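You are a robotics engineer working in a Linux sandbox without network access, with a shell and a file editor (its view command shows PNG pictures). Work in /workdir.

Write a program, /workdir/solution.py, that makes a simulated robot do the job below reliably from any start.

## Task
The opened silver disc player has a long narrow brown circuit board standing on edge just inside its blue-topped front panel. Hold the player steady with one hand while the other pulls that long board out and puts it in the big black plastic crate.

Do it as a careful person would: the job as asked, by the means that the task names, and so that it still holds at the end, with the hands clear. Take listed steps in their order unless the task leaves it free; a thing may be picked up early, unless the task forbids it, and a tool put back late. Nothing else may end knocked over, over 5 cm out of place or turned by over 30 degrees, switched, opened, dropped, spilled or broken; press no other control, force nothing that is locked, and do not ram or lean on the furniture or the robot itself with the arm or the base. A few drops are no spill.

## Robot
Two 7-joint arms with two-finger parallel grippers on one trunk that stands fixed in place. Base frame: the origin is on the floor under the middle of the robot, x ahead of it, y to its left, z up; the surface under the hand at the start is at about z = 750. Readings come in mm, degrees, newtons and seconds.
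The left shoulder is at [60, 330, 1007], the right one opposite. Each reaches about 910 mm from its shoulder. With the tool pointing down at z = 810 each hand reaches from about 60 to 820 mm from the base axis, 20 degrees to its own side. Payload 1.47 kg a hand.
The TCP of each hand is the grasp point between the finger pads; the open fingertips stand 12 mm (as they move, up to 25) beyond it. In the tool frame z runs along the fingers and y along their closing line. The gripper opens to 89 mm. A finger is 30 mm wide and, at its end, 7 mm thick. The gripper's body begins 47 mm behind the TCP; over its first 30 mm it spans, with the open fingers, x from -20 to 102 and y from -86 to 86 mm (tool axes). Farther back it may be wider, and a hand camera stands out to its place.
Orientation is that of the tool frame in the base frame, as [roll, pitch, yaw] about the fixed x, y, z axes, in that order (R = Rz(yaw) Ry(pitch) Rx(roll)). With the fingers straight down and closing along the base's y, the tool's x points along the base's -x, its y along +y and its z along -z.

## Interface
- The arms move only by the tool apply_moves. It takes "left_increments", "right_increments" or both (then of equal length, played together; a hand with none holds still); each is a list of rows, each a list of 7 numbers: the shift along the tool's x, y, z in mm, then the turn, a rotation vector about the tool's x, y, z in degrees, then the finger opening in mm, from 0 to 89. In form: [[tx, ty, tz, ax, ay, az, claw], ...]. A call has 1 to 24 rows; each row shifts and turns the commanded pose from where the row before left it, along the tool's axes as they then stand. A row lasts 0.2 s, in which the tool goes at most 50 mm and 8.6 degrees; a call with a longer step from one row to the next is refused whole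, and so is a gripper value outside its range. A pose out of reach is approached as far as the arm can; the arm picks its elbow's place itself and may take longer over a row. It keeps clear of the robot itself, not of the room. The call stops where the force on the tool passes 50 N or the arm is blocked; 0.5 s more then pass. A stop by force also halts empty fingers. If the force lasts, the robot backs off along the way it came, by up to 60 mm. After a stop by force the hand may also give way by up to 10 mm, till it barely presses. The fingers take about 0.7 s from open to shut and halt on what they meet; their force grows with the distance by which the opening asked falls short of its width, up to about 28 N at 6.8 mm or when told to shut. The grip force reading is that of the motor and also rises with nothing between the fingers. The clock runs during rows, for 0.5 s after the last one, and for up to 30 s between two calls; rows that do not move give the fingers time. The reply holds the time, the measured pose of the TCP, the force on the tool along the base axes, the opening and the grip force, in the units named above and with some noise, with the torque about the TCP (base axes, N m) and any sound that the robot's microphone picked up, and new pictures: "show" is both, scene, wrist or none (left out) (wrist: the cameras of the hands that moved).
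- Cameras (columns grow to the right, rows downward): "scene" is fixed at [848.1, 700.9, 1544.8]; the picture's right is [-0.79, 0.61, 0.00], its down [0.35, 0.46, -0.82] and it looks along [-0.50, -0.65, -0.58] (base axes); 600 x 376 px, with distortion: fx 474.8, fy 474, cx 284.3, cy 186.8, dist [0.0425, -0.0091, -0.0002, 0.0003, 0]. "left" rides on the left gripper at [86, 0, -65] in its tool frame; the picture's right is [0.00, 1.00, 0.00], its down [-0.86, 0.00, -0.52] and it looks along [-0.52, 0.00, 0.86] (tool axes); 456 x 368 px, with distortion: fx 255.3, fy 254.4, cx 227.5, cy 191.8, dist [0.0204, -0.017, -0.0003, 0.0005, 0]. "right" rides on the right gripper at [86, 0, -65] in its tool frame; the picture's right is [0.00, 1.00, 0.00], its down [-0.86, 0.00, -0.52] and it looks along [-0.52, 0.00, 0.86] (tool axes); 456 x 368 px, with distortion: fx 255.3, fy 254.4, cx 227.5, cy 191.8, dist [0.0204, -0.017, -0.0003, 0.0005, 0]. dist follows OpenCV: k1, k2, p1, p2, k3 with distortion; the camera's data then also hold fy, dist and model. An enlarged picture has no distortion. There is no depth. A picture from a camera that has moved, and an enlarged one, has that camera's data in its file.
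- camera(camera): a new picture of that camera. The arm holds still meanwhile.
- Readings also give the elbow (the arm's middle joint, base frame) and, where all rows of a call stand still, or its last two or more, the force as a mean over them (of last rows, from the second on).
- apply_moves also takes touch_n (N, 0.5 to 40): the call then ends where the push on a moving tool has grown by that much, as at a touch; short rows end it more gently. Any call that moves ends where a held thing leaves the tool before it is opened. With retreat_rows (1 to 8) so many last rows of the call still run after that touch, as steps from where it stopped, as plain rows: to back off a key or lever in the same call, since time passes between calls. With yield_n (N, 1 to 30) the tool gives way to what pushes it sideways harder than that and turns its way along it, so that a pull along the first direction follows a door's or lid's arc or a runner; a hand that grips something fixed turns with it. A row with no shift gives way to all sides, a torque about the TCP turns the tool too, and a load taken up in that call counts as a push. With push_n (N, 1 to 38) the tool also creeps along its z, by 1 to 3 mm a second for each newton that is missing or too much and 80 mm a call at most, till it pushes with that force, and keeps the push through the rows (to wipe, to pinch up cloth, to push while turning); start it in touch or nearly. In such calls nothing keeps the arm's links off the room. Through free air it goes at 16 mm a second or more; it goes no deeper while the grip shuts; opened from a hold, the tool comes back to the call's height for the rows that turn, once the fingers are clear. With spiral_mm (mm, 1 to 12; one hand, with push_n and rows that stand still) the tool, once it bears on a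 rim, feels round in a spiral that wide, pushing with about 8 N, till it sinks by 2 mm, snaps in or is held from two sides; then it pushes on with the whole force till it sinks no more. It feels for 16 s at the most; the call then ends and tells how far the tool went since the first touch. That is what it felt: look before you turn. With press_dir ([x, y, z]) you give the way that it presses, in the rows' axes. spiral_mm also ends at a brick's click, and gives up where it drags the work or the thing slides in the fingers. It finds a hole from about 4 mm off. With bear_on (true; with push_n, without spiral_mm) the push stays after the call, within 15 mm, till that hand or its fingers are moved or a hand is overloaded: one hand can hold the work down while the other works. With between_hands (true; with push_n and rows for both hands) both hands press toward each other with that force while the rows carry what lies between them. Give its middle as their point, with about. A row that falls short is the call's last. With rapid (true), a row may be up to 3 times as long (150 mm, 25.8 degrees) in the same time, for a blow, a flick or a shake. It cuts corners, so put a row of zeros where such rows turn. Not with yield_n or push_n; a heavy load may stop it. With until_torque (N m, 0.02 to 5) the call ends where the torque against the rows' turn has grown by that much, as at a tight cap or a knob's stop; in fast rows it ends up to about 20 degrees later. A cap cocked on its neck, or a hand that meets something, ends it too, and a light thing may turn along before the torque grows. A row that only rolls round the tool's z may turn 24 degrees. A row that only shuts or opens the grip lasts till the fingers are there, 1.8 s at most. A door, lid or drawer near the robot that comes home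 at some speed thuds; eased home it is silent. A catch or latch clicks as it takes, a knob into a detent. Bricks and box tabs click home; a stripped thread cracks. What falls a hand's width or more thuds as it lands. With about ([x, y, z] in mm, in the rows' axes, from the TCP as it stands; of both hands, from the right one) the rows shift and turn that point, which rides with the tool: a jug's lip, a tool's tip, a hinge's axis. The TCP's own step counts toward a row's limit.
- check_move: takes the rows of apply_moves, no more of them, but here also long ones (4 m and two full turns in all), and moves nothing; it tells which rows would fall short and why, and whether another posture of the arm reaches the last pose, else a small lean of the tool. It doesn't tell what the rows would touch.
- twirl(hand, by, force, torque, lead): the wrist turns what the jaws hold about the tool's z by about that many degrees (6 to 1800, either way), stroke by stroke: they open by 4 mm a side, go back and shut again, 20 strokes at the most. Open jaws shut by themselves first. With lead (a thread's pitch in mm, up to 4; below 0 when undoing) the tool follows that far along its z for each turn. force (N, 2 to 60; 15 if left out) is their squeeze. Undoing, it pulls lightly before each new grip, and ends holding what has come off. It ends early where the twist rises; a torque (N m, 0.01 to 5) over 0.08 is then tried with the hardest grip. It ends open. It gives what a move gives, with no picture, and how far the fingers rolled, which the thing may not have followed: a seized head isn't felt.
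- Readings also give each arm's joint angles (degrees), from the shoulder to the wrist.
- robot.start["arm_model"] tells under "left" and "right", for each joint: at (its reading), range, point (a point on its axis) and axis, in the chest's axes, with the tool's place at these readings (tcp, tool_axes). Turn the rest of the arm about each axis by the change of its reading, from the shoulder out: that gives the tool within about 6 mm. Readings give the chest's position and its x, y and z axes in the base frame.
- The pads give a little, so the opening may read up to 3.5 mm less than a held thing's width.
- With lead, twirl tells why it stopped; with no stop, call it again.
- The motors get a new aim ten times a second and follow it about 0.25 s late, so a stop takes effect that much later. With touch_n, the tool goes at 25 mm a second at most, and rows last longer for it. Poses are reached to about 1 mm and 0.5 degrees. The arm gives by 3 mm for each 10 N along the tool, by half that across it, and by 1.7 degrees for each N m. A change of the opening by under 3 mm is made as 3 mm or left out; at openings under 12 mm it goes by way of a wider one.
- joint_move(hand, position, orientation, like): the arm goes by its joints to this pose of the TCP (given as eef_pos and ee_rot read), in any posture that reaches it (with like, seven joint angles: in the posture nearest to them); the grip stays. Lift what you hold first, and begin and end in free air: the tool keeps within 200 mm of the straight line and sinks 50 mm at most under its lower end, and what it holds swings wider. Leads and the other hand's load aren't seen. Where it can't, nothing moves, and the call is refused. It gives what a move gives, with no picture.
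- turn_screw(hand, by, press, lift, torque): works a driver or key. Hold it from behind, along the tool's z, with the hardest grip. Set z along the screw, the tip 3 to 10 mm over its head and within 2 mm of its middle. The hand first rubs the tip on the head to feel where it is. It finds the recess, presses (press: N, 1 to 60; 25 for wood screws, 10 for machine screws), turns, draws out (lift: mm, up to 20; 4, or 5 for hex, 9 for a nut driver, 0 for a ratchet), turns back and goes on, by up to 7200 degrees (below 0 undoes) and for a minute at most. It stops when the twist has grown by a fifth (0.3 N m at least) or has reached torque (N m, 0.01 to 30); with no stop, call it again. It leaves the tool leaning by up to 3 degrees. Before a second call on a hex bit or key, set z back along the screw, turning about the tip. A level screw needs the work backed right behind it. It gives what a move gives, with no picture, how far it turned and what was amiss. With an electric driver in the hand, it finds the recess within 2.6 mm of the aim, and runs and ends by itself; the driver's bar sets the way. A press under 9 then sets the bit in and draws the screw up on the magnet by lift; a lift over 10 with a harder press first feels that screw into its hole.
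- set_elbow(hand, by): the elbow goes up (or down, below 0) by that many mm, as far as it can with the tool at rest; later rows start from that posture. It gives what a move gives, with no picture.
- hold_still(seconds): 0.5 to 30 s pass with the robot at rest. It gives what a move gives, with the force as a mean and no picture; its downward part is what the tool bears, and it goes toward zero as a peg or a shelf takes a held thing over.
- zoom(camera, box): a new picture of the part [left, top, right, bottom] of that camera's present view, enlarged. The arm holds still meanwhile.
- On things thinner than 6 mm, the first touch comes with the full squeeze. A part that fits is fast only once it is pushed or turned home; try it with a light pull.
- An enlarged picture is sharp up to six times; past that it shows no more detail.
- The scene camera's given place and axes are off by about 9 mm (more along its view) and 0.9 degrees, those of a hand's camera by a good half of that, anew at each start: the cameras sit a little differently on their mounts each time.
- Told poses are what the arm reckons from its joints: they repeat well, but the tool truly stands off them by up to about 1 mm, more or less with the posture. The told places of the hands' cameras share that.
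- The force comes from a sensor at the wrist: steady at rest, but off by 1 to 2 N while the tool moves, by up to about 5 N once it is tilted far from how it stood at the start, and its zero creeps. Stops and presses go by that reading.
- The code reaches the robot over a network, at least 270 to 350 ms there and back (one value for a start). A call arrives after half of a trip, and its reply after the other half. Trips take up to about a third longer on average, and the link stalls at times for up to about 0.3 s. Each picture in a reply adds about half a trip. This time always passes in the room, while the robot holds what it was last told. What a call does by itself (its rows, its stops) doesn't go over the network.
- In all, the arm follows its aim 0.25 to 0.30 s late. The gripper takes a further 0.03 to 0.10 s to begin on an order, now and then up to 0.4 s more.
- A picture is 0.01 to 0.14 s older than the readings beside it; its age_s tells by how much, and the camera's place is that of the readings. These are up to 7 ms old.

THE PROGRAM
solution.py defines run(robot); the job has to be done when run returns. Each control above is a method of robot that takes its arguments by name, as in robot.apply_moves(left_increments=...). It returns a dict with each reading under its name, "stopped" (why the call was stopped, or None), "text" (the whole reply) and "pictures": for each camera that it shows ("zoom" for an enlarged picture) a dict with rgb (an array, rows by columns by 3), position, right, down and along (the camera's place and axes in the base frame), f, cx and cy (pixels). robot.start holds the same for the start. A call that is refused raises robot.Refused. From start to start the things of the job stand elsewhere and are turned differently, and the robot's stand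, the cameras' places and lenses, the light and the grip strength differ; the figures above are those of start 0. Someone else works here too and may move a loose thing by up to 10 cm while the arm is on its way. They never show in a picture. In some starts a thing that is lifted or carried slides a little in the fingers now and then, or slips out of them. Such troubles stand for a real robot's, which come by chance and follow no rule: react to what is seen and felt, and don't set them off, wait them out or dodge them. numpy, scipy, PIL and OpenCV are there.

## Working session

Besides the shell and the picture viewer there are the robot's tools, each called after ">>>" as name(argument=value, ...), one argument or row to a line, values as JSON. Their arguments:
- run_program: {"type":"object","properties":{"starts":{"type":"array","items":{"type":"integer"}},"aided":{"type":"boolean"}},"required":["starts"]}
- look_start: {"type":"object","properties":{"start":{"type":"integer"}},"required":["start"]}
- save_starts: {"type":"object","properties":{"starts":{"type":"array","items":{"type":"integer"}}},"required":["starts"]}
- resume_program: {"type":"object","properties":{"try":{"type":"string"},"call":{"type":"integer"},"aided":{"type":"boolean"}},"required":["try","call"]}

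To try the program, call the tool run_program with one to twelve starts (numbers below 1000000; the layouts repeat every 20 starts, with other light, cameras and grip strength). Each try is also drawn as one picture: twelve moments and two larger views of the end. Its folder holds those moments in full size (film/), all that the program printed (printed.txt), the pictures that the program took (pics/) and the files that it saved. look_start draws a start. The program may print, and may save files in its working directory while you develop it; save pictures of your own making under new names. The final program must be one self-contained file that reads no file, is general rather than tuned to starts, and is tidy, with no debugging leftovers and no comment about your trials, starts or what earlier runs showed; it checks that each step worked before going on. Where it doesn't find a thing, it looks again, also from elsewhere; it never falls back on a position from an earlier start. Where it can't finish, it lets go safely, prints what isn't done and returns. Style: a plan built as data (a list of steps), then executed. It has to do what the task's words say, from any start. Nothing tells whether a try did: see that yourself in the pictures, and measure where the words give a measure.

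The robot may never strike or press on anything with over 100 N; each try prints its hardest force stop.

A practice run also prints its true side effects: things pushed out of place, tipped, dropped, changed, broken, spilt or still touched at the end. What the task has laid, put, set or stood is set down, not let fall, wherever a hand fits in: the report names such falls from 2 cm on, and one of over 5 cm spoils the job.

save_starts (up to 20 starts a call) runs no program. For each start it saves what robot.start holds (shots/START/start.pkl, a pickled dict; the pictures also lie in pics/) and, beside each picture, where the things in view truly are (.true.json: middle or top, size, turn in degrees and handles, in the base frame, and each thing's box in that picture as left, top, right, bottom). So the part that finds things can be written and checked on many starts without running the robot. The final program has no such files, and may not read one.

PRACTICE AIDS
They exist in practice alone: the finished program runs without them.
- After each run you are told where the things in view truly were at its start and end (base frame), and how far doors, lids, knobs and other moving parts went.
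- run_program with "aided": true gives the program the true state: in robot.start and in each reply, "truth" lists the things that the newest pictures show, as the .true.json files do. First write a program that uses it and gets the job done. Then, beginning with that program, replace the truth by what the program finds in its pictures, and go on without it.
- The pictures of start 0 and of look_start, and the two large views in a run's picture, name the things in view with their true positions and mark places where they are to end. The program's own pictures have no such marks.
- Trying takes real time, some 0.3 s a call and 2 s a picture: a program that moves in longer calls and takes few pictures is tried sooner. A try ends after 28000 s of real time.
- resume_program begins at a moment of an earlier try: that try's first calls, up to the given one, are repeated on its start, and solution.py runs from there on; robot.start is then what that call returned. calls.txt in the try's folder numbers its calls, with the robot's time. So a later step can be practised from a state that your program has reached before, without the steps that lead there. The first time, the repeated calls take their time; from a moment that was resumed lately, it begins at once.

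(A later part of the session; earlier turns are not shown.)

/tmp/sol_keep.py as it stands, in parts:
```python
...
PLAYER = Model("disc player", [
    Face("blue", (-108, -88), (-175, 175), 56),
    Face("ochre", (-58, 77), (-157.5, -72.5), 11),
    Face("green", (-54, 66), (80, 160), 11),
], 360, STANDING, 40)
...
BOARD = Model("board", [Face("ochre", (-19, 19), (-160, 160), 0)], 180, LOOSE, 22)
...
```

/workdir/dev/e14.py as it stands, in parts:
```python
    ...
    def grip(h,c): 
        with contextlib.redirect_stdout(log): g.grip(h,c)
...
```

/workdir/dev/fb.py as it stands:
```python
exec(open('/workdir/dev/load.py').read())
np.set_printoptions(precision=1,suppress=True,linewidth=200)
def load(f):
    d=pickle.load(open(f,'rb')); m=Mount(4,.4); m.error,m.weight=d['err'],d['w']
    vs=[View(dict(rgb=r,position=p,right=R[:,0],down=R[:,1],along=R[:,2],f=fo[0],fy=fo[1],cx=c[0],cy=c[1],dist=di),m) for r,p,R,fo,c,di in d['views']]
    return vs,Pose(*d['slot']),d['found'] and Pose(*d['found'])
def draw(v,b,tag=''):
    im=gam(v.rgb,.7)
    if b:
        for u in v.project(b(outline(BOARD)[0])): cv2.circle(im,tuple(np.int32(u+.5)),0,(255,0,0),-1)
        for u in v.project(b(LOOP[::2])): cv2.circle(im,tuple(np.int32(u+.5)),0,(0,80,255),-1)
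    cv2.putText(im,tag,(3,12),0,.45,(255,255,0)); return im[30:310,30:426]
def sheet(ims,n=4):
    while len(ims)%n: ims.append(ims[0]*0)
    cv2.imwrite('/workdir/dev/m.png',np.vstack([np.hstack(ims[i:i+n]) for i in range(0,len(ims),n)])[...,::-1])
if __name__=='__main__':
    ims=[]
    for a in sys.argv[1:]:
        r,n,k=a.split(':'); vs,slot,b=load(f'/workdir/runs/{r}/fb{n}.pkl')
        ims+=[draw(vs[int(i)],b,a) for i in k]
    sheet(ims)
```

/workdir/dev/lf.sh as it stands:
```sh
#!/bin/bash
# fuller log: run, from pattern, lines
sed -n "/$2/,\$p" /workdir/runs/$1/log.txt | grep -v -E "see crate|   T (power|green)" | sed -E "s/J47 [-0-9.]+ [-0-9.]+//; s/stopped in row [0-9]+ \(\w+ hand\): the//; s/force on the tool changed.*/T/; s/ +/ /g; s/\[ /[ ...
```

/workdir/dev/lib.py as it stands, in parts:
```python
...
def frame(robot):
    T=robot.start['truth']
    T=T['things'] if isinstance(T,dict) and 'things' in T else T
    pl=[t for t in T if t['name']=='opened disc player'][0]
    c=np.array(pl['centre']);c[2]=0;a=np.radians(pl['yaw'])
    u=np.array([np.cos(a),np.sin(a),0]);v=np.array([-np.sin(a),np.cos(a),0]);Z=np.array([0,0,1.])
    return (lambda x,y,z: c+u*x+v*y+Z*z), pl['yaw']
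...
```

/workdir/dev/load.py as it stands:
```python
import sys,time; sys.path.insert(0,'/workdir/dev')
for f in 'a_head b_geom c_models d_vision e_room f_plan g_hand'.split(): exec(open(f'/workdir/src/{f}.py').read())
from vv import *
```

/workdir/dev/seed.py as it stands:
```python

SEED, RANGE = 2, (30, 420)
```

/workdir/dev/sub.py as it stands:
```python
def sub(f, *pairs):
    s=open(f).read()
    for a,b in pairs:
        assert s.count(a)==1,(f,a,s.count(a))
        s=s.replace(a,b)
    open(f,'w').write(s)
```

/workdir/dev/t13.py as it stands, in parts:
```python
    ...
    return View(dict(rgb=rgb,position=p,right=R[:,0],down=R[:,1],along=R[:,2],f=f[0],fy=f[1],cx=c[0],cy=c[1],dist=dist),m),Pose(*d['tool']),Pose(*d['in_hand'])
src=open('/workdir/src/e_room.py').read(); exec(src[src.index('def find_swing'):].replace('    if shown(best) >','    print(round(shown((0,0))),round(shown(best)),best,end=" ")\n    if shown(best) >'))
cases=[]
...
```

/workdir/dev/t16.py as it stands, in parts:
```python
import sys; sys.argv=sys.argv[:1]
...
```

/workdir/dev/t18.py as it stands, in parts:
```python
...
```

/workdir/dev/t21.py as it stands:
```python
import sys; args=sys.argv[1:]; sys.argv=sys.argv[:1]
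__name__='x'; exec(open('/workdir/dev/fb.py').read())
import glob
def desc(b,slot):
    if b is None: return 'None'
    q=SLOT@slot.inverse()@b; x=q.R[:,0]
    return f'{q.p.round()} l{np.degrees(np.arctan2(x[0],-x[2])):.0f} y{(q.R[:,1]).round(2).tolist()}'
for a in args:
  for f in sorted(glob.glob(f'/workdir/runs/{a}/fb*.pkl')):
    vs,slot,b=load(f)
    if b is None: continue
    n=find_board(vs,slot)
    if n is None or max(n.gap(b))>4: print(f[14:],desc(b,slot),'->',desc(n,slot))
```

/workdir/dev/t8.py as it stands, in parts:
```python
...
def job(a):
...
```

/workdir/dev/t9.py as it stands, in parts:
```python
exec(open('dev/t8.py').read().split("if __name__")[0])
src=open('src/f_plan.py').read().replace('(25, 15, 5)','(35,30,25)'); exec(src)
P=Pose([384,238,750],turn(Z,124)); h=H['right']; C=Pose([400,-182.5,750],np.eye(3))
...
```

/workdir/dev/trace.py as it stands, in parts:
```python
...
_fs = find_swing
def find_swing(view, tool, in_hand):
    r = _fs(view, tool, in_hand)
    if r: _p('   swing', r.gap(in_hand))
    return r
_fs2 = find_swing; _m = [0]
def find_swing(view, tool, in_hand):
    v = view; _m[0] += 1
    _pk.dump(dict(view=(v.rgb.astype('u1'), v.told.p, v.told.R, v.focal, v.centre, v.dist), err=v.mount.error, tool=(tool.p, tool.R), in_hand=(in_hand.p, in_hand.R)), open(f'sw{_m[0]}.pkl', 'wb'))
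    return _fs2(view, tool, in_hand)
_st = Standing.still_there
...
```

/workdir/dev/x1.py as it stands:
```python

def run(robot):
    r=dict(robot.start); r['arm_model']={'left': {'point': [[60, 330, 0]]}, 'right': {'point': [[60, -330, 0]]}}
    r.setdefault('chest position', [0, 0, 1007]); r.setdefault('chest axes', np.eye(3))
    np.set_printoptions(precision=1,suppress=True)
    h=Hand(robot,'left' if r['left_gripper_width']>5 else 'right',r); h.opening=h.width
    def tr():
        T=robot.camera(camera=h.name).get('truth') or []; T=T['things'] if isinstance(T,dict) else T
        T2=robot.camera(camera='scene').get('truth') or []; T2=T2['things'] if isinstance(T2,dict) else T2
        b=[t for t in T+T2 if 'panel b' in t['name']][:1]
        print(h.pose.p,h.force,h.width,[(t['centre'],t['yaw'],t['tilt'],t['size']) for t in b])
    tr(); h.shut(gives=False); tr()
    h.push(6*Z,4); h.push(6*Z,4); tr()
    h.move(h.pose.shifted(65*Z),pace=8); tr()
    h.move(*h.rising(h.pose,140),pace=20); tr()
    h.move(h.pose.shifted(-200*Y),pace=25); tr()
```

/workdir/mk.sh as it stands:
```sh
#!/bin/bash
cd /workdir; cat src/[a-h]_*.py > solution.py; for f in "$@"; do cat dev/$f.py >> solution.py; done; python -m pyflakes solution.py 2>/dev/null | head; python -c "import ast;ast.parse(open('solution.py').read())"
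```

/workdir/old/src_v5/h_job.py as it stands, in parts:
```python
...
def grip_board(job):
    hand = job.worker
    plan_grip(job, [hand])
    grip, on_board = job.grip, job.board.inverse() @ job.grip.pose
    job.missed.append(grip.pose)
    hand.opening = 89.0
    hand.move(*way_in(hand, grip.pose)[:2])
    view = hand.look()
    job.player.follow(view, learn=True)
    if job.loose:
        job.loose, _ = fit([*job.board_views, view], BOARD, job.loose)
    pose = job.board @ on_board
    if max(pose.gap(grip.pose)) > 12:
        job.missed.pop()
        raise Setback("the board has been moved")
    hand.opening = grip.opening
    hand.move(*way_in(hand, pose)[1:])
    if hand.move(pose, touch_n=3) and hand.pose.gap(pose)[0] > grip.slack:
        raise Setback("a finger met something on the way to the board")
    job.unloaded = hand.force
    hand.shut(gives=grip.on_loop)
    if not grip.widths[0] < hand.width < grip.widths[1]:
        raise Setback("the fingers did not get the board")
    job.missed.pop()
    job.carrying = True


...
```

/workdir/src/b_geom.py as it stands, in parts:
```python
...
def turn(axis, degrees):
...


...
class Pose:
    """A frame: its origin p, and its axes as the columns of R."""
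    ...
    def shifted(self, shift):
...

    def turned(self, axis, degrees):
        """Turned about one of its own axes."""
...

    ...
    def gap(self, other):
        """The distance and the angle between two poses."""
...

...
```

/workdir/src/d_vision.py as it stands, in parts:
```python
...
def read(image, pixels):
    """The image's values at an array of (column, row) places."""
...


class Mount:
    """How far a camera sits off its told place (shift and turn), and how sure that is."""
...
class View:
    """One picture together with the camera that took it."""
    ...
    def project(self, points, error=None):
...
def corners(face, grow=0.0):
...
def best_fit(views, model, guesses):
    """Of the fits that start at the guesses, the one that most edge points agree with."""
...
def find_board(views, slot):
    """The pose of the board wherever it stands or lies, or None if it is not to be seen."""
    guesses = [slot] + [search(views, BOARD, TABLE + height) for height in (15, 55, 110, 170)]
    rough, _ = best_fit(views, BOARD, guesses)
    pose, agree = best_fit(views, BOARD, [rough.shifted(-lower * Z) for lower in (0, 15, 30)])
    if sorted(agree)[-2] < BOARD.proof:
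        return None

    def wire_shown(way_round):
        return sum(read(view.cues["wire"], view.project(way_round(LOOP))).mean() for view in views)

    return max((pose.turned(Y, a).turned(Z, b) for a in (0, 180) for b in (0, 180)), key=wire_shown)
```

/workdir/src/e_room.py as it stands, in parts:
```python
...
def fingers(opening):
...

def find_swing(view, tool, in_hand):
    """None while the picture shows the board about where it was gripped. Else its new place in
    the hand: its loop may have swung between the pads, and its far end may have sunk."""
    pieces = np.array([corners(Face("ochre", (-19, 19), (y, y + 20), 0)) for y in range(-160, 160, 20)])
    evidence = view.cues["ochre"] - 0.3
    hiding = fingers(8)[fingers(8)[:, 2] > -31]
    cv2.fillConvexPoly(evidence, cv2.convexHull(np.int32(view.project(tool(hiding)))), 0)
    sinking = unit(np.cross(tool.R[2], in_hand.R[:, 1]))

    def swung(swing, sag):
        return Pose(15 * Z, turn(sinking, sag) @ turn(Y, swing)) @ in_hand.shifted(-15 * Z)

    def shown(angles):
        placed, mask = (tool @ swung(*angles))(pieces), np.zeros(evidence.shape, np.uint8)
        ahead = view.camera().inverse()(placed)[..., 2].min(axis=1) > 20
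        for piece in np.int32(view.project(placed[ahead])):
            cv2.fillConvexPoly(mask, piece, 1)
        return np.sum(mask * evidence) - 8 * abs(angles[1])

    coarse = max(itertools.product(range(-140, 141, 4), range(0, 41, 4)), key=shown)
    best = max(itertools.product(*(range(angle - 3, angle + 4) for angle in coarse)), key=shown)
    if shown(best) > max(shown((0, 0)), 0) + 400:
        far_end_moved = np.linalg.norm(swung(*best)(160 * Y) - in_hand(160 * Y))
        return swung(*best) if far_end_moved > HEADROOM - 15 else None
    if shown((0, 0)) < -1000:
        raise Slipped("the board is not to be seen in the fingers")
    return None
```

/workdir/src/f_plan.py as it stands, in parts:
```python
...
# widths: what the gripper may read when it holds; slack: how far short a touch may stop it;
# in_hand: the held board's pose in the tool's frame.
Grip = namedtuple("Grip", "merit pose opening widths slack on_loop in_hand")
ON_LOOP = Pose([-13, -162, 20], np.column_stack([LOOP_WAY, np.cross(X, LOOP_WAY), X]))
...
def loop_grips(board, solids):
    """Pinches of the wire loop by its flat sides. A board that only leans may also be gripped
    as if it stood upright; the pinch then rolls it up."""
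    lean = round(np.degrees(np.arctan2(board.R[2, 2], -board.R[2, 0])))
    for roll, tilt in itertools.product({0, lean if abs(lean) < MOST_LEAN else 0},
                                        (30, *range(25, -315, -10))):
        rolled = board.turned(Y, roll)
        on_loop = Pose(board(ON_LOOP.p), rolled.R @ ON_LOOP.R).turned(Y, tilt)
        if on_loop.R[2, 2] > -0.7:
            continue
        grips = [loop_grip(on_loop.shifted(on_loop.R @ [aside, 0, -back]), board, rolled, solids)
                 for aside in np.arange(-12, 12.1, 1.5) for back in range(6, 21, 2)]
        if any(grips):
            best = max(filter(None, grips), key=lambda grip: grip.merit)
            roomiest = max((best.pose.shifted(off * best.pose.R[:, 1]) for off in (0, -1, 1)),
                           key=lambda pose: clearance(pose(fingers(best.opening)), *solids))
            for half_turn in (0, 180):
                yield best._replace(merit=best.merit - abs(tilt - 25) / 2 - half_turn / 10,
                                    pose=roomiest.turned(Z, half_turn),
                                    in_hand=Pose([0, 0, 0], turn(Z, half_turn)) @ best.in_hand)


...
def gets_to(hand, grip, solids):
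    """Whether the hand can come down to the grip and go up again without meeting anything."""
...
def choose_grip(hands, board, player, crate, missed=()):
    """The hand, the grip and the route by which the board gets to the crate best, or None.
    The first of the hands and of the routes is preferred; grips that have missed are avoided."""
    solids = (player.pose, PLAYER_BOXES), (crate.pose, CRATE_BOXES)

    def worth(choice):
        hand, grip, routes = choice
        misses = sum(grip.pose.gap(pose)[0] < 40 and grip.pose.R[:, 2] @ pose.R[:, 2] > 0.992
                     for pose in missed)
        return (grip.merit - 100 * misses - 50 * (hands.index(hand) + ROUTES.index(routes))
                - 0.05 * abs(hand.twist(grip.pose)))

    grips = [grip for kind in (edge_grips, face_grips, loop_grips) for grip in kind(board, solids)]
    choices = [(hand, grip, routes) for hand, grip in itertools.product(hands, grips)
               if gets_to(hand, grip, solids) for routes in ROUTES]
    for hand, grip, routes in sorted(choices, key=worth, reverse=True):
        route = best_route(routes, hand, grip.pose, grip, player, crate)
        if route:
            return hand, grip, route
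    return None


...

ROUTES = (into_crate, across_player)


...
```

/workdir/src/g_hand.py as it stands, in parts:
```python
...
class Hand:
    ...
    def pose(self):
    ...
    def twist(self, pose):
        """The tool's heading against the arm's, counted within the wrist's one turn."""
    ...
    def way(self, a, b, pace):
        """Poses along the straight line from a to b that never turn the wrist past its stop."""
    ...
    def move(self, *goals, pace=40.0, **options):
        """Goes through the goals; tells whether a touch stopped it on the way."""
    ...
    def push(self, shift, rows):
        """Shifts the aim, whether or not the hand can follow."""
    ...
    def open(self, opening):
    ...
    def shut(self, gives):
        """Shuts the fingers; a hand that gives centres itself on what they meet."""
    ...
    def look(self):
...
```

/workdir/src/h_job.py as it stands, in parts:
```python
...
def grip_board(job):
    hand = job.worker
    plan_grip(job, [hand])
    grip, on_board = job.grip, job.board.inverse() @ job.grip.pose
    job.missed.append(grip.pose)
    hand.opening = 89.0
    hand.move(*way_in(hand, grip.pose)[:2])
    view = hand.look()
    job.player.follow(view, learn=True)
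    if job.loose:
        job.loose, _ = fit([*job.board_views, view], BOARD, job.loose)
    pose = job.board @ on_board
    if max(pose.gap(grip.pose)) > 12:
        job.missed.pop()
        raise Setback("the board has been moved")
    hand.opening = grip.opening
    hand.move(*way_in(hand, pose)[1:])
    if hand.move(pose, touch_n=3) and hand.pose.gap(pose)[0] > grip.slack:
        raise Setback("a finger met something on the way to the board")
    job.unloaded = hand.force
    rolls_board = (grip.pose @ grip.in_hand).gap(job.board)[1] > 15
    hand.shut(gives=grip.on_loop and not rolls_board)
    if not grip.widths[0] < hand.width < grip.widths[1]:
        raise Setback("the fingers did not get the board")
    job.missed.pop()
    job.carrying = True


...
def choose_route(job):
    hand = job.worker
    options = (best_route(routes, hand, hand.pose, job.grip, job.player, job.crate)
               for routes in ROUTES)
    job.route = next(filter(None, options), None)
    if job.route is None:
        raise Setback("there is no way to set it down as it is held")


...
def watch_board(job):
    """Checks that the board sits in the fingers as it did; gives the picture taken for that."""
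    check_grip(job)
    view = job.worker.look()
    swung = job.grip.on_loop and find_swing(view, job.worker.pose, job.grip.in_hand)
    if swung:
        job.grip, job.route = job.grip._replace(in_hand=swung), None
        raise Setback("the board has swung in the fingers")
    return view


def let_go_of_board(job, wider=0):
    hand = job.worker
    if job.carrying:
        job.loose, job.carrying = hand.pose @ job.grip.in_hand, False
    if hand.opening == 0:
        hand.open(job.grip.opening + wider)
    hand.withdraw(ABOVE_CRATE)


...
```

```bash
cd /workdir && python - <<'EOF'
s=open('dev/x1.py').read()
s=s.replace("    tr(); h.shut(gives=False); tr()\n","""    p=h.pose; tr()
    for i in range(3):
        h.shut(gives=True); tr()
        if (h.pose.p-p.p)[2]<2 or i==2: break
        h.open(14); print('open',end=''); tr(); print(h.move(p,touch_n=3),end=''); tr()
""").replace("    h.move(h.pose.shifted(-200*Y),pace=25); tr()","    h.move(h.pose.shifted(100*Y),pace=25); h.move(h.pose.shifted(-100*Y),pace=25); tr()").replace(",t['size'])",")")
open('dev/x1.py','w').write(s)
EOF
./mk.sh x1
```

```text
(no output)
```

>>> resume_program(
  try="036_start1",
  call=73,
  aided=true,
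)

```text
start 1: the program crashed; ended at 216 s after 35 calls; force stops 0; side effects: disc player is still touched; front board is still touched; front board was dropped, not set down; front board does not stay where it was left; long front panel board was let fall 22 cm into its place; picture: runs/042_start1/film.png
truly, at the start (base frame, mm): opened disc player middle [384.0, 188.0, 778.0], turned 124.0 degrees; long front panel board middle [433.0, 130.0, 781.0], turned 124.0 degrees; plastic crate middle [400.0, -233.0, 835.0], turned 180.0 degrees; medium transformer middle [630.0, -180.0, 774.0], turned 105.0 degrees; red wiring loom middle [334.0, 249.0, 772.0]
truly, at the end (base frame, mm): opened disc player middle [383.0, 189.0, 778.0], turned 124.0 degrees; long front panel board middle [436.0, 159.0, 986.0], turned 127.0 degrees; plastic crate middle [400.0, -233.0, 835.0], turned 180.0 degrees; power supply board middle [473.0, 261.0, 772.0], turned 124.0 degrees; red wiring loom middle [334.0, 249.0, 772.0]; tied cable bundle middle [390.0, 480.0, 756.0], turned 115.0 degrees; white loom plug middle [277.0, 178.0, 770.0], turned 124.0 degrees; green logic board middle [280.0, 127.0, 766.0], turned 124.0 degrees; video tape mechanism middle [733.0, 452.0, 807.0], turned 99.0 degrees; adapter cover middle [672.0, 66.0, 787.0], turned 85.0 degrees; wall adapter middle [665.0, 59.0, 761.0], turned 85.0 degrees; video recorder chassis middle [863.0, 472.0, 874.0], turned 99.0 degrees; slim hard drive middle [906.0, 129.0, 788.0], turned -133.0 degrees
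[555.7 232.6 804. ] [-0.3 -0.2  0. ] 22.4 [([427.0, 141.0, 775.0], 124.0, 46)]
[555.9 232.3 810.3] [-0.2 -0.3  0.5] 4.1 [([421.0, 142.0, 778.0], 120.0, 18)]
open[556.5 232.5 810.2] [-0.4 -0.4  0.2] 13.9 [([423.0, 140.0, 776.0], 123.0, 45)]
False[555.6 232.9 805.2] [-0.3  0.4  1.7] 13.9 [([424.0, 140.0, 775.0], 124.0, 46)]
[555.5 233.  810.1] [-0.3 -0.5 -0.1] 4.1 [([423.0, 140.0, 778.0], 120.0, 10)]
open[555.4 232.9 810.3] [-0.3 -0.5  0.1] 13.9 [([424.0, 138.0, 775.0], 124.0, 46)]
True[555.8 232.8 805.1] [-0.5 -0.2  0.7] 13.9 [([424.0, 140.0, 775.0], 124.0, 46)]
[555.9 233.1 809.8] [-0.5 -0.4  0.5] 4.1 [([423.0, 141.0, 778.0], 120.0, 10)]
[556.4 233.4 822.4] [-0.5 -0.4 -0.7] 4.1 [([430.0, 133.0, 785.0], 124.0, 9)]
[557.2 233.5 887.2] [-0.6 -0.4 -0.6] 4.1 [([431.0, 131.0, 849.0], 125.0, 9)]
[ 557.2  234.6 1026.5] [-0.5 -0.2 -0.3] 4.1 [([433.0, 130.0, 988.0], 126.0, 9)]
Traceback (most recent call last):
  File "solution.py", line 1231, in run
    h.move(h.pose.shifted(100*Y),pace=25); h.move(h.pose.shifted(-100*Y),pace=25); tr()
    ~~~~~~^^^^^^^^^^^^^^^^^^^^^^^^^^^^^^^
  File "solution.py", line 810, in move
    raise Setback(f"the {self.name} hand did not get where it was sent")
<run_path>.Setback: the right hand did not get where it was sent
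```

```bash
cd /workdir && python - <<'EOF'
exec(open('/workdir/dev/sub.py').read())
sub('src/h_job.py',
("""    rolls_board = (grip.pose @ grip.in_hand).gap(job.board)[1] > 15
    hand.shut(gives=grip.on_loop and not rolls_board)
""","""    hand.shut(gives=grip.on_loop)
"""),
("""               for routes in ROUTES)
""","""               for routes in routes_for(job.grip))
"""))
sub('src/f_plan.py',
("""# in_hand: the held board's pose in the tool's frame.
Grip = namedtuple("Grip", "merit pose opening widths slack on_loop in_hand")""",
"""# in_hand: the held board's pose in the tool's frame; firm: whether it will do for a long way.
Grip = namedtuple("Grip", "merit pose opening widths slack on_loop in_hand firm", defaults=[True])"""),
("""    as if it stood upright; the pinch then rolls it up.""","""    as if it stood upright; the pinch then rolls it up, which costs some of its hold."""),
("""                                    pose=roomiest.turned(Z, half_turn),
""","""                                    pose=roomiest.turned(Z, half_turn), firm=abs(roll) < 28,
"""),
("""        return (grip.merit - 100 * misses - 50 * (hands.index(hand) + ROUTES.index(routes))
                - 0.05 * abs(hand.twist(grip.pose)))
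""","""        rank = hands.index(hand) + routes_for(grip).index(routes)
        return grip.merit - 100 * misses - 50 * rank - 0.05 * abs(hand.twist(grip.pose))
"""),
("if gets_to(hand, grip, solids) for routes in ROUTES]","if gets_to(hand, grip, solids) for routes in routes_for(grip)]"),
("""ROUTES = (into_crate, across_player)
""","""def routes_for(grip):
    return (into_crate, across_player) if grip.firm else (across_player, into_crate)
"""))
EOF
sed -i 's/in ROUTES/in (into_crate,across_player)/' dev/t18.py dev/t16.py; python dev/t8.py slot 17 L30 L40 46 L55 65 h36 h37 | cut -c1-130 | sed -E 's/ op[0-9]+//; s/ st[0-9]+//g; s/ tw-?[0-9]+//g'
```

```text
L0 slot left m166 loop tilt25 bite99 bend2.1 roll0 room2.3 | crate lean12 17 3s
L1 slot right m166 loop tilt25 bite99 bend2.1 roll0 room2.3 | crate lean12 17 3s
L2 slot right m166 loop tilt25 bite99 bend2.1 roll0 room2.3 | crate lean12 17 3s
L0 17 left m192 loop tilt25 bite111 bend2.4 roll22 room3.7 | crate lean12 17 4s
L1 17 right m192 loop tilt25 bite111 bend2.4 roll22 room3.7 | crate lean12 17 5s
L2 17 right m192 loop tilt25 bite111 bend2.4 roll22 room3.7 | crate lean12 17 4s
L0 L30 left m152 loop tilt15 bite87 bend1.7 roll30 room3.1 | PLAYER lean24 62 4s
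L1 L30 right m152 loop tilt15 bite87 bend1.7 roll30 room3.1 | PLAYER lean-24 122 4s
L2 L30 right m150 loop tilt25 bite100 bend2.1 roll30 room1.1 | PLAYER lean-24 122 4s
L0 L40 left m155 loop tilt25 bite102 bend2.1 roll40 room1.5 | PLAYER lean24 111 4s
L1 L40 right m155 loop tilt25 bite102 bend2.1 roll40 room1.5 | PLAYER lean-24 122 4s
L2 L40 right m155 loop tilt25 bite102 bend2.1 roll40 room1.5 | PLAYER lean-24 122 4s
L0 46 left m158 loop tilt25 bite99 bend2.1 roll47 room1.9 | PLAYER lean24 111 4s
L1 46 right m158 loop tilt25 bite99 bend2.1 roll47 room1.9 | PLAYER lean-24 122 4s
L2 46 right m158 loop tilt25 bite99 bend2.1 roll47 room1.9 | PLAYER lean-24 122 4s
L0 L55 left m141 loop tilt25 bite81 bend1.7 roll55 room2.5 | PLAYER lean24 111 4s
L1 L55 right m141 loop tilt25 bite81 bend1.7 roll55 room2.5 | PLAYER lean-24 122 4s
L2 L55 right m141 loop tilt25 bite81 bend1.7 roll55 room2.5 | PLAYER lean-24 122 4s
L0 65 left m120 loop tilt-85 bite96 bend1.9 roll0 room3.5 | PLAYER lean89 18 4s
L1 65 left m120 loop tilt-85 bite96 bend1.9 roll0 room3.5 | PLAYER lean89 18 4s
L2 65 left m120 loop tilt-85 bite96 bend1.9 roll0 room3.5 | PLAYER lean89 18 4s
L0 h36 left m189 loop tilt25 bite112 bend2.6 roll36 room4.9 | PLAYER lean24 111 4s
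L1 h36 right m189 loop tilt25 bite112 bend2.6 roll36 room4.9 | PLAYER lean-24 122 4s
L2 h36 right m189 loop tilt25 bite112 bend2.6 roll36 room4.9 | PLAYER lean-24 122 4s
L0 h37 left m189 loop tilt25 bite114 bend2.6 roll37 room4.4 | PLAYER lean24 112 4s
L1 h37 right m189 loop tilt25 bite114 bend2.6 roll37 room4.4 | PLAYER lean-24 121 4s
L2 h37 right m189 loop tilt25 bite114 bend2.6 roll37 room4.4 | PLAYER lean-24 121 4s
```

```bash
cd /workdir && echo "
SEED, RANGE = 3, (20, 130)" > dev/seed.py; ./mk.sh trace drop seed
```

```text
(no output)
```

>>> run_program(
  starts=[1,9,140,3,16,18],
  aided=true,
)

```text
start 1: the program ran to its end; ended at 359 s after 159 calls; force stops 0; side effects: none; picture: runs/043_start1/film.png
truly, at the start (base frame, mm): opened disc player middle [384.0, 188.0, 778.0], turned 124.0 degrees; long front panel board middle [433.0, 130.0, 781.0], turned 124.0 degrees; plastic crate middle [400.0, -233.0, 835.0], turned 180.0 degrees; medium transformer middle [630.0, -180.0, 774.0], turned 105.0 degrees; red wiring loom middle [334.0, 249.0, 772.0]
truly, at the end (base frame, mm): opened disc player middle [384.0, 188.0, 778.0], turned 124.0 degrees; long front panel board middle [396.0, -222.0, 775.0], turned -123.0 degrees; plastic crate middle [400.0, -232.0, 835.0], turned 180.0 degrees; tied cable bundle middle [390.0, 480.0, 756.0], turned 115.0 degrees; adapter cover middle [530.0, -510.0, 787.0], turned 102.0 degrees; wall adapter middle [525.0, -519.0, 761.0], turned 102.0 degrees; dusty circuit board middle [390.0, -690.0, 757.0], turned 87.0 degrees; fan rotor middle [550.0, -650.0, 763.0], turned to 0.0 degrees (shut 0.0, open 360.0); cooling fan middle [550.0, -650.0, 762.0], turned 90.0 degrees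; red wiring loom middle [335.0, 248.0, 772.0]
truly, parts that move: fan rotor turns from 0 (shut) to 360 (open) degrees: 0 at the start, 0 to 0 on the way, 0 at the end
dropped at 69 [556.8 230.6 875.3]
Could not pull the board out: forced.
Could not see the board in the crate: it lies elsewhere.
Could not grip the board: a finger met something on the way to the board.
Could not see the board in the crate: it lies elsewhere.
Could not see the board in the crate: it lies elsewhere.
Done: the board lies in the crate.

start 9: the program ran to its end; ended at 366 s after 172 calls; force stops 0; side effects: none; picture: runs/043_start9/film.png
truly, at the start (base frame, mm): opened disc player middle [384.0, 188.0, 778.0], turned 124.0 degrees; long front panel board middle [433.0, 130.0, 781.0], turned 124.0 degrees; plastic crate middle [400.0, -233.0, 835.0], turned 180.0 degrees
truly, at the end (base frame, mm): opened disc player middle [386.0, 188.0, 778.0], turned 124.0 degrees; long front panel board middle [390.0, 112.0, 801.0], turned 120.0 degrees; plastic crate middle [400.0, -233.0, 835.0], turned 180.0 degrees; tied cable bundle middle [390.0, 480.0, 756.0], turned 115.0 degrees; adapter cover middle [530.0, -510.0, 787.0], turned 102.0 degrees; wall adapter middle [525.0, -519.0, 761.0], turned 102.0 degrees; dusty circuit board middle [390.0, -690.0, 757.0], turned 87.0 degrees; fan rotor middle [550.0, -650.0, 763.0], turned to 0.0 degrees (shut 0.0, open 360.0); cooling fan middle [550.0, -650.0, 762.0], turned 90.0 degrees; red wiring loom middle [337.0, 249.0, 772.0]
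truly, parts that move: fan rotor turns from 0 (shut) to 360 (open) degrees: 0 at the start, 0 to 0 on the way, 0 at the end
dropped at 41 [555.9 231.7 849.6]
Could not pull the board out: forced.
Could not see the board in the crate: it lies elsewhere.
Could not lift the board: the board has swung in the fingers.
Could not lift the board: the board is not to be seen in the fingers.
Could not see the board in the crate: it lies elsewhere.
Could not share the work between the hands: there is no way to take the board from where it is.
Could not share the work between the hands: there is no way to take the board from where it is.
Could not share the work between the hands: there is no way to take the board from where it is.
Could not share the work between the hands: there is no way to take the board from where it is.
Could not share the work between the hands: there is no way to take the board from where it is.
Not done: find the player and the crate; share the work between the hands; hold the player; measure where the board is; grip the board; pull the board out; choose a route; clear the way; lift the board; carry the board; set the board down; let go; find the board again; move the hands clear; see the board in the crate

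start 140: the program ran to its end; ended at 365 s after 154 calls; force stops 0; side effects: none; picture: runs/043_start140/film.png
truly, at the start (base frame, mm): opened disc player middle [434.0, 288.0, 778.0], turned 124.0 degrees; long front panel board middle [483.0, 230.0, 781.0], turned 124.0 degrees; plastic crate middle [450.0, -133.0, 835.0], turned 180.0 degrees; white loom plug middle [328.0, 277.0, 770.0], turned 124.0 degrees; green logic board middle [331.0, 226.0, 766.0], turned 124.0 degrees
truly, at the end (base frame, mm): opened disc player middle [436.0, 290.0, 778.0], turned 124.0 degrees; long front panel board middle [469.0, -118.0, 775.0], turned 127.0 degrees; plastic crate middle [450.0, -133.0, 835.0], turned -180.0 degrees; tied cable bundle middle [440.0, 580.0, 756.0], turned 115.0 degrees; dusty circuit board middle [440.0, -590.0, 757.0], turned 87.0 degrees; red wiring loom middle [387.0, 351.0, 772.0]; adapter cover middle [580.0, -410.0, 787.0], turned 102.0 degrees; white loom plug middle [329.0, 280.0, 770.0], turned 124.0 degrees; power supply board middle [526.0, 362.0, 772.0], turned 124.0 degrees; fan rotor middle [600.0, -550.0, 763.0], turned to 0.0 degrees (shut 0.0, open 360.0); cooling fan middle [600.0, -550.0, 762.0], turned 90.0 degrees; wall adapter middle [575.0, -419.0, 761.0], turned 102.0 degrees
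truly, parts that move: fan rotor turns from 0 (shut) to 360 (open) degrees: 0 at the start, 0 to 0 on the way, 0 at the end
dropped at 85 [606.5 331.2 895.3]
Could not lift the board: forced.
Could not see the board in the crate: it lies elsewhere.
Could not lift the board: the board has swung in the fingers.
Could not lift the board: the board has swung in the fingers.
Could not see the board in the crate: it lies elsewhere.
Done: the board lies in the crate.

start 3: the program ran to its end; ended at 223 s after 97 calls; force stops 0; side effects: none; picture: runs/043_start3/film.png
truly, at the start (base frame, mm): opened disc player middle [384.0, 188.0, 778.0], turned 124.0 degrees; long front panel board middle [433.0, 130.0, 781.0], turned 124.0 degrees; plastic crate middle [400.0, -232.0, 835.0], turned -180.0 degrees
truly, at the end (base frame, mm): opened disc player middle [390.0, 180.0, 778.0], turned 126.0 degrees; long front panel board middle [404.0, -233.0, 775.0], turned 130.0 degrees; plastic crate middle [400.0, -232.0, 835.0], turned -180.0 degrees; tied cable bundle middle [390.0, 480.0, 756.0], turned 115.0 degrees; adapter cover middle [530.0, -510.0, 787.0], turned 102.0 degrees; wall adapter middle [526.0, -519.0, 761.0], turned 102.0 degrees; dusty circuit board middle [390.0, -690.0, 757.0], turned 87.0 degrees; fan rotor middle [550.0, -650.0, 763.0], turned to 0.0 degrees (shut 0.0, open 360.0); cooling fan middle [550.0, -650.0, 762.0], turned 90.0 degrees; red wiring loom middle [339.0, 239.0, 772.0]
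truly, parts that move: fan rotor turns from 0 (shut) to 360 (open) degrees: 0 at the start, 0 to 0 on the way, 0 at the end
dropped at 110 [557.9 229.2 918.9]
Could not lift the board: forced.
Could not see the board in the crate: it lies elsewhere.
Done: the board lies in the crate.

start 16: the program ran to its end; ended at 262 s after 110 calls; force stops 0; side effects: none; picture: runs/043_start16/film.png
truly, at the start (base frame, mm): opened disc player middle [384.0, 238.0, 778.0], turned 124.0 degrees; long front panel board middle [433.0, 180.0, 781.0], turned 124.0 degrees; plastic crate middle [400.0, -182.0, 835.0], turned -180.0 degrees; white loom plug middle [277.0, 227.0, 770.0], turned 124.0 degrees; red wiring loom middle [334.0, 299.0, 772.0]; green logic board middle [281.0, 176.0, 766.0], turned 124.0 degrees; power supply board middle [474.0, 310.0, 772.0], turned 124.0 degrees
truly, at the end (base frame, mm): opened disc player middle [384.0, 238.0, 778.0], turned 124.0 degrees; long front panel board middle [372.0, -201.0, 774.0], turned 98.0 degrees; plastic crate middle [400.0, -182.0, 835.0], turned -180.0 degrees; tied cable bundle middle [390.0, 530.0, 756.0], turned 115.0 degrees; adapter cover middle [530.0, -460.0, 787.0], turned 102.0 degrees; dusty circuit board middle [390.0, -640.0, 757.0], turned 87.0 degrees; wall adapter middle [525.0, -469.0, 761.0], turned 102.0 degrees; red wiring loom middle [335.0, 299.0, 772.0]; fan rotor middle [550.0, -600.0, 763.0], turned to 0.0 degrees (shut 0.0, open 360.0); cooling fan middle [550.0, -600.0, 762.0], turned 90.0 degrees; power supply board middle [474.0, 310.0, 772.0], turned 124.0 degrees
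truly, parts that move: fan rotor turns from 0 (shut) to 360 (open) degrees: 0 at the start, 0 to 0 on the way, 0 at the end
dropped at 108 [548.2 269.5 915.1]
Could not lift the board: forced.
Could not see the board in the crate: it lies elsewhere.
Done: the board lies in the crate.

start 18: the program ran to its end; ended at 242 s after 106 calls; force stops 0; side effects: none; picture: runs/043_start18/film.png
truly, at the start (base frame, mm): opened disc player middle [384.0, 238.0, 778.0], turned 124.0 degrees; long front panel board middle [433.0, 180.0, 781.0], turned 124.0 degrees; plastic crate middle [400.0, -183.0, 835.0], turned 180.0 degrees; white loom plug middle [278.0, 227.0, 770.0], turned 124.0 degrees; green logic board middle [281.0, 176.0, 766.0], turned 124.0 degrees; red wiring loom middle [334.0, 299.0, 772.0]
truly, at the end (base frame, mm): opened disc player middle [383.0, 239.0, 778.0], turned 124.0 degrees; long front panel board middle [420.0, -225.0, 775.0], turned 129.0 degrees; plastic crate middle [400.0, -183.0, 835.0], turned -180.0 degrees; tied cable bundle middle [390.0, 530.0, 756.0], turned 115.0 degrees; adapter cover middle [530.0, -460.0, 787.0], turned 102.0 degrees; dusty circuit board middle [390.0, -640.0, 757.0], turned 87.0 degrees; wall adapter middle [525.0, -469.0, 761.0], turned 102.0 degrees; red wiring loom middle [334.0, 299.0, 772.0]; fan rotor middle [550.0, -600.0, 763.0], turned to 0.0 degrees (shut 0.0, open 360.0); cooling fan middle [550.0, -600.0, 762.0], turned 90.0 degrees; power supply board middle [473.0, 311.0, 772.0], turned 124.0 degrees
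truly, parts that move: fan rotor turns from 0 (shut) to 360 (open) degrees: 0 at the start, 0 to 0 on the way, 0 at the end
dropped at 104 [546.9 270.  910.7]
Could not lift the board: forced.
Could not see the board in the crate: it lies elsewhere.
Could not set the board down: the board has slipped out of the fingers.
Done: the board lies in the crate.
```

```bash
cd /workdir && dev/lf.sh 043_start9 "^find the board" 200 125 | grep -v "see disc" | grep -E -A14 "board \[|^pull the|^lift the" | grep -v -E "^ [0-9.]+ [lr] [0-9]+ \[.*w (88|89)|^--|^move the|^see the|^share|^hold|^measure" | head -64; ls runs/043_start9; python dev/t13.py 043_start9
```

```text
 board [424.5 132.3 767.1] in player [-69.7 -2.6 17.1] x [0.74, -0.0, -0.68] y [0.0, 1.0, 0.0] [43, 44, 44]
 T opened d [384.0, 189.0, 778.0] 124.0 0
 TRUE [425.0, 140.0, 775.0] 124.0 46 est [423.1 140.8 774.1] 47
 127.5 l 1 [350.1 520.1 1120.1] [-180. 0. -45.1] F [0. 0. 0.2] w 20.1 
 !! Setback('it lies elsewhere')
 147.2 l 17 [429.6 342.3 981.9] [-179.9 0. -146. ] F [-0.4 0.3 0. ] w 20.4 
 150.2 l 7 [430.1 340. 843.1] [-179.9 0. -146. ] F [-0.1 0. 0. ] w 20.4 
 153.1 l 2 t4 [430.3 342. 792.5] [-179.9 -0.1 -145.5] F [-0.1 0.2 0. ] w 20.4 
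 156.5 l 12 y1 [430.2 341.8 792.6] [-179.9 0. -145.7] F [-0.2 0.2 0.2] w 2.0 
pull the board out
 191.5 r 4 [554.9 232.6 818.1] [-179.1 -30. 88.3] F [0.1 1.1 -0.3] w 4.1 
 193.2 r 4 [554.4 233.2 824.1] [-179.1 -30. 88.3] F [0.1 1.2 -0.6] w 4.1 
 196.0 r 10 [552.8 234.1 889.8] [-179.1 -30. 88.3] F [0. 1.2 -0.2] w 4.1 
clear the way
 197.5 l 2 [430.7 341.9 783.3] [-180. 0. -145.8] F [-0.4 0. 0. ] w 20.1 
 199.1 l 4 [430. 341.8 807.9] [-179.9 0. -145.8] F [-0.3 -0.1 -0.2] w 20.1 
 200.5 l 3 [429.5 341.7 880. ] [-179.9 0. -145.8] F [-0.4 -0.2 0. ] w 20.1 
 204.2 l 14 [350.5 520.4 1119.9] [-179.9 -0.2 -44.7] F [0. -0.2 -0.3] w 20.1 
lift the board
 206.8 r 3 [552.7 234.4 925.8] [-179. -30. 88.3] F [0.3 1.3 -0.5] w 4.1 
 swing (np.float64(186.65514255664132), np.float64(91.81416169950687))
 !! Setback('the board has swung in the fingers')
choose a route
lift the board
 211.8 r 12 [522.3 201.2 1132.8] [-179. -29.7 88.3] F [0.1 1.1 0. ] w 4.1 
 !! Slipped('the board is not to be seen in the fingers')
let go
 225.2 r 10 t4 [523.4 201.5 842.8] [-178.9 -29.8 88.3] F [0.3 1.3 0.1] w 4.1 T
 226.7 r 2 [523. 202. 843.2] [-178.9 -29.9 88.4] F [0.2 0.9 0.2] w 20.1 
 228.3 r 4 [522.4 189.3 864.6] [-178.9 -29.9 88.4] F [0.4 1. 0.5] w 20.1 
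 230.3 r 6 [522.8 189.2 989.3] [-179. -29.8 88.4] F [0.4 1.1 0.1] w 20.1 
 231.4 l 1 [350.4 520.1 1119.9] [-179.8 -0.1 -44.9] F [-0.3 0. 0. ] w 20.1 
find the board again
 board [447.8 139.7 788.8] in player [-76.1 -25.2 38.9] x [-0.59, -0.06, 0.8] y [0.02, 1.0, 0.08] [27, 34, 33]
 T opened d [386.0, 188.0, 778.0] 124.0 0
 TRUE [390.0, 112.0, 801.0] 120.0 33 est [455.3 133.9 783. ] 143
 245.8 l 1 [350. 520. 1120.] [-179.8 -0.1 -44.9] F [-0.2 -0.3 0.2] w 20.1 
 !! Setback('it lies elsewhere')
 !! Setback('there is no way to take the board from where it is')
find the player and the crate
 260.8 l 1 [350.1 520.3 1120.2] [179.5 0.2 -45.4] F [-0.3 0.1 0. ] w 20.1 
calls.txt
fb1.pkl
fb2.pkl
film
film.png
log.txt
pics
printed.txt
solution.py
sw1.pkl
sw2.pkl
043_start9/sw1 0 533 (85, 11) (92, 'far end dz', -237) 0.16
043_start9/sw2 -2011 0 (-143, 0) the board is not to be seen in the fingers None 0.16
```

View /workdir/dev/m.png

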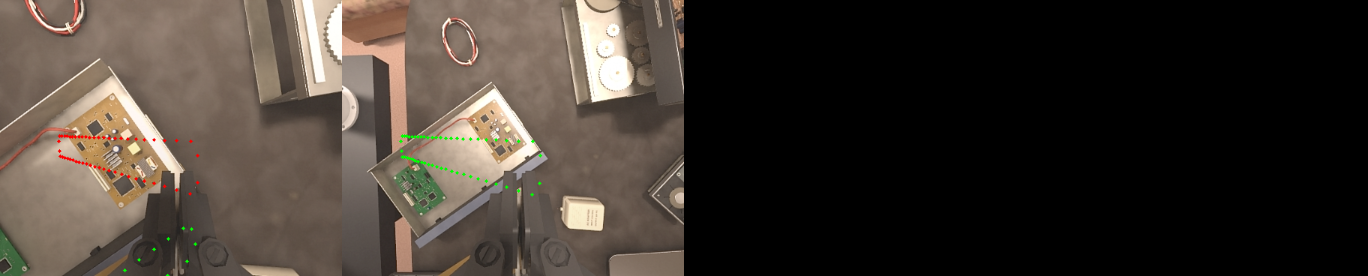

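```bash
cd /workdir && python dev/fb.py 043_start9:2:012; grep -h -E "board \[|TRUE|swing|!!|   grip" runs/043_start{1,140,3,16,18}/log.txt | grep -v -E "elsewhere" | sed -E 's/np.float64//g; s/ +/ /g; s/(\.[0-9]{2})[0-9]+/\1/g; s/board \[[^]]*\] in player/B/' | cut -c1-100
```

```text
 grip right 166 [558.5 227.4 805.7] 14 crate
 !! Slipped('forced')
 B [-65. -3.3 17.3] x [0.99, 0.03, -0.14] y [-0.03, 1.0, -0.0] [44, 39, 43]
 TRUE [427.0, 139.0, 777.0] 127.0 84 est [425.2 139.4 777.1] 82
 !! Setback('a finger met something on the way to the board')
 grip left 105 [565.8 225.5 799.1] 14 disc player
 B [-65. -2.2 16.1] x [0.99, 0.02, -0.14] y [-0.03, 1.0, -0.01] [44, 34, 45]
 TRUE [427.0, 139.0, 777.0] 127.0 84 est [424.4 139.2 776.3] 82
 grip left 82 [568.9 227. 804.9] 14 disc player
 B [-6.7 6.5 55. ] x [0.27, -0.96, -0.04] y [0.96, 0.27, -0.02] [52, 51, 51]
 TRUE [386.0, 176.0, 817.0] 124.0 90 est [386.7 178. 815.4] 88
 grip right 373 [384.2 179.4 820.5] 49 crate
 B [-347.2 214.2 13.6] x [-0.99, 0.11, 0.03] y [-0.11, -0.99, 0.0] [52, 51, 49]
 TRUE [396.0, -222.0, 775.0] -123.0 90 est [ 397.3 -222.1 773.9] 92
 grip left 166 [608.4 328.1 806.1] 14 crate
 !! Slipped('forced')
 B [-70.2 -2.3 17.5] x [0.73, 0.0, -0.68] y [-0.0, 1.0, 0.0] [43, 34, 44]
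 TRUE [475.0, 240.0, 775.0] 124.0 46 est [474.1 240.4 774.5] 47
 grip left 149 [606.9 328.8 805. ] 21 disc player
 swing ((193.06), (95.76))
 !! Setback('the board has swung in the fingers')
 swing ((146.59), (63.08))
 !! Setback('the board has swung in the fingers')
 B [-11.9 -2.9 55.8] x [0.1, 0.99, 0.03] y [-0.99, 0.1, 0.03] [52, 51, 52]
 TRUE [443.0, 286.0, 817.0] 124.0 90 est [442.8 283.9 816.3] 92
 grip right 333 [501.9 174.9 823.6] 49 crate
 B [-356.7 204. 12.8] x [0.99, -0.11, -0.01] y [0.11, 0.99, -0.0] [52, 50, 52]
 TRUE [469.0, -118.0, 775.0] 127.0 90 est [ 468.2 -117.4 773.1] 89
 grip right 166 [558.7 226.7 806.4] 14 crate
 !! Slipped('forced')
 B [35.8 -1.3 25.3] x [0.81, 0.18, 0.56] y [-0.22, 0.97, -0.0] [47, 50, 45]
 TRUE [379.0, 208.0, 785.0] -41.0 127 est [377. 208.3 784.9] 124
 grip right 369 [378.1 201.4 791.2] 45 crate
 B [-341. 236.7 13. ] x [0.99, -0.11, -0.01] y [0.11, 0.99, 0.0] [52, 52, 51]
 TRUE [404.0, -233.0, 775.0] 130.0 90 est [ 401.9 -232.4 773.8] 89
 grip right 166 [559.8 278.2 806.5] 14 crate
 !! Slipped('forced')
 B [-75.3 9.1 27.3] x [0.4, -0.05, -0.92] y [0.03, 1.0, -0.04] [44, 44, 41]
 TRUE [417.0, 182.0, 782.0] 123.0 21 est [417.2 181.5 780.8] 24
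 grip right 192 [547.9 270.9 813.7] 18 crate
 B [-356.5 259.4 13.5] x [1.0, -0.09, -0.01] y [0.09, 1.0, -0.0] [52, 52, 52]
 TRUE [372.0, -201.0, 774.0] 98.0 90 est [ 370.2 -199.1 773.9] 89
 grip right 166 [556.8 278.2 806.1] 14 crate
 !! Slipped('forced')
 B [-79.2 7.1 27.8] x [0.06, -0.03, -1.0] y [0.05, 1.0, -0.03] [17, 43, 34]
 TRUE [420.0, 181.0, 777.0] 122.0 2 est [419. 178.6 777.3] 4
 grip right 176 [550.1 273.2 807.3] 14 crate
 !! Slipped('the board has slipped out of the fingers')
 B [-403.4 234.5 14. ] x [0.99, -0.16, -0.03] y [0.16, 0.99, -0.0] [50, 52, 52]
 TRUE [420.0, -225.0, 775.0] 129.0 90 est [ 417.4 -225. 774.7] 88
```

View /workdir/dev/m.png

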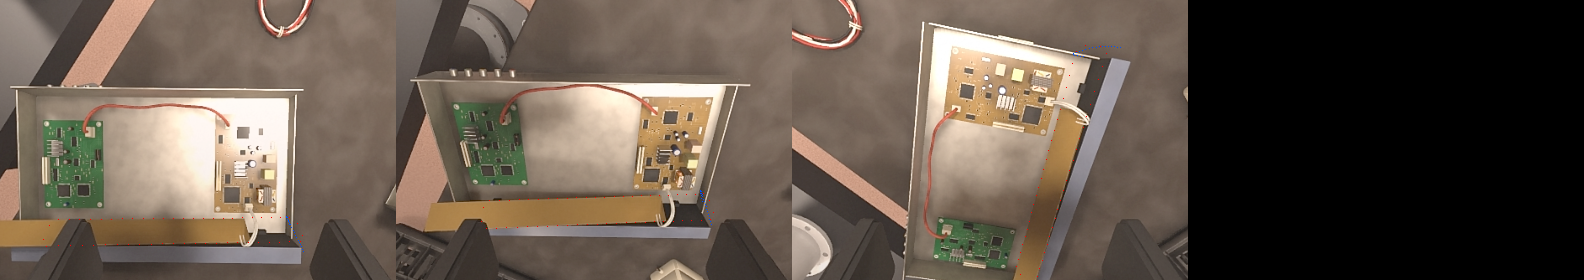

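```bash
cd /workdir && python - <<'EOF'
exec(open('/workdir/dev/sub.py').read())
sub('src/d_vision.py',
("""    pose, agree = best_fit(views, BOARD, [rough.shifted(-lower * Z) for lower in (0, 15, 30)])
""","""    shifts = [-15 * Z, -30 * Z, *np.outer(range(-100, 101, 25), rough.R[:, 1])]
    pose, agree = best_fit(views, BOARD, map(rough.shifted, shifts))
"""))
sub('src/e_room.py',
("def find_swing(view, tool, in_hand):","def find_swing(view, tool, in_hand, player):"),
("""    hiding = fingers(8)[fingers(8)[:, 2] > -31]
    cv2.fillConvexPoly(evidence, cv2.convexHull(np.int32(view.project(tool(hiding)))), 0)
""","""    fingertips = tool(fingers(8)[fingers(8)[:, 2] > -31])
    look_alikes = [player(corners(face, grow=10)) for face in PLAYER.faces if face.cue == "ochre"]
    for ignored in (fingertips, *look_alikes):
        cv2.fillConvexPoly(evidence, cv2.convexHull(np.int32(view.project(ignored))), 0)
"""))
sub('src/h_job.py',
("""    view = job.worker.look()
    swung = job.grip.on_loop and find_swing(view, job.worker.pose, job.grip.in_hand)
    if swung:
        job.grip, job.route = job.grip._replace(in_hand=swung), None
""","""    hand, grip = job.worker, job.grip
    view = hand.look()
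    swung = grip.on_loop and find_swing(view, hand.pose, grip.in_hand, job.player.pose)
    if swung:
        job.grip, job.route = grip._replace(in_hand=swung), None
"""),
("""    if hand.opening == 0:
        hand.open(20.0)
""","""    if hand.opening == 0:
        hand.opening = 20.0
        hand.push(8 * Z, 2)
"""))
s=open('dev/trace.py').read().replace('def find_swing(view, tool, in_hand):','def find_swing(view, tool, in_hand, player):').replace('_fs(view, tool, in_hand)','_fs(view, tool, in_hand, player)').replace('_fs2(view, tool, in_hand)','_fs2(view, tool, in_hand, player)').replace("in_hand=(in_hand.p, in_hand.R))","in_hand=(in_hand.p, in_hand.R), player=(player.p, player.R))").replace("r.gap(in_hand))","np.round(r.gap(in_hand)))")
open('dev/trace.py','w').write(s)
EOF
cat > dev/t23.py <<'EOF'
exec(open('/workdir/dev/load.py').read())
import glob
for f in sorted(sum([glob.glob(f'/workdir/runs/{a}/sw*.pkl') for a in sys.argv[1:]],[])):
    d=pickle.load(open(f,'rb')); m=Mount(4,.4); m.error=d['err']; r,p,R,fo,c,di=d['view']
    v=View(dict(rgb=r,position=p,right=R[:,0],down=R[:,1],along=R[:,2],f=fo[0],fy=fo[1],cx=c[0],cy=c[1],dist=di),m)
    s=int(f.split('start')[1].split('/')[0])%20; P=Pose([*((434,288) if s==0 else (384,188) if s%2 and s<14 else (384,238)),750],turn(Z,124))
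    ih=Pose(*d['in_hand']); o=[]
    for pl in (P.shifted(-5000*X),P):
        try: w=find_swing(v,Pose(*d['tool']),ih,pl); o.append(w and round(w.gap(ih)[1]))
        except Slipped: o.append('gone')
    if any(o): print(f[14:-4],o,end='; ')
EOF
python dev/t23.py '0*' & python dev/t21.py 043_start9 '03[2-6]_start[0-8]*' '02*' > dev/o.txt; wait; echo; cut -c1-140 dev/o.txt
```

```text
036_start1/sw3 [106, 106]; 043_start140/sw1 [96, 16]; 043_start140/sw2 [63, 63]; 043_start9/sw1 [92, None]; 043_start9/sw2 ['gone', 'gone']; 
043_start9/fb2.pkl [-76. -25.  39.] l-144 y[0.02, 1.0, 0.08] -> [-75.  45.  45.] l36 y[0.02, 1.0, 0.09]
033_start0/fb1.pkl [-87.  -3.  31.] l5 y[0.0, 1.0, 0.02] -> None
029_start5/fb1.pkl [-67.  -2.  18.] l66 y[-0.02, 1.0, -0.04] -> [-60.   5.  17.] l66 y[-0.02, 1.0, -0.04]
```

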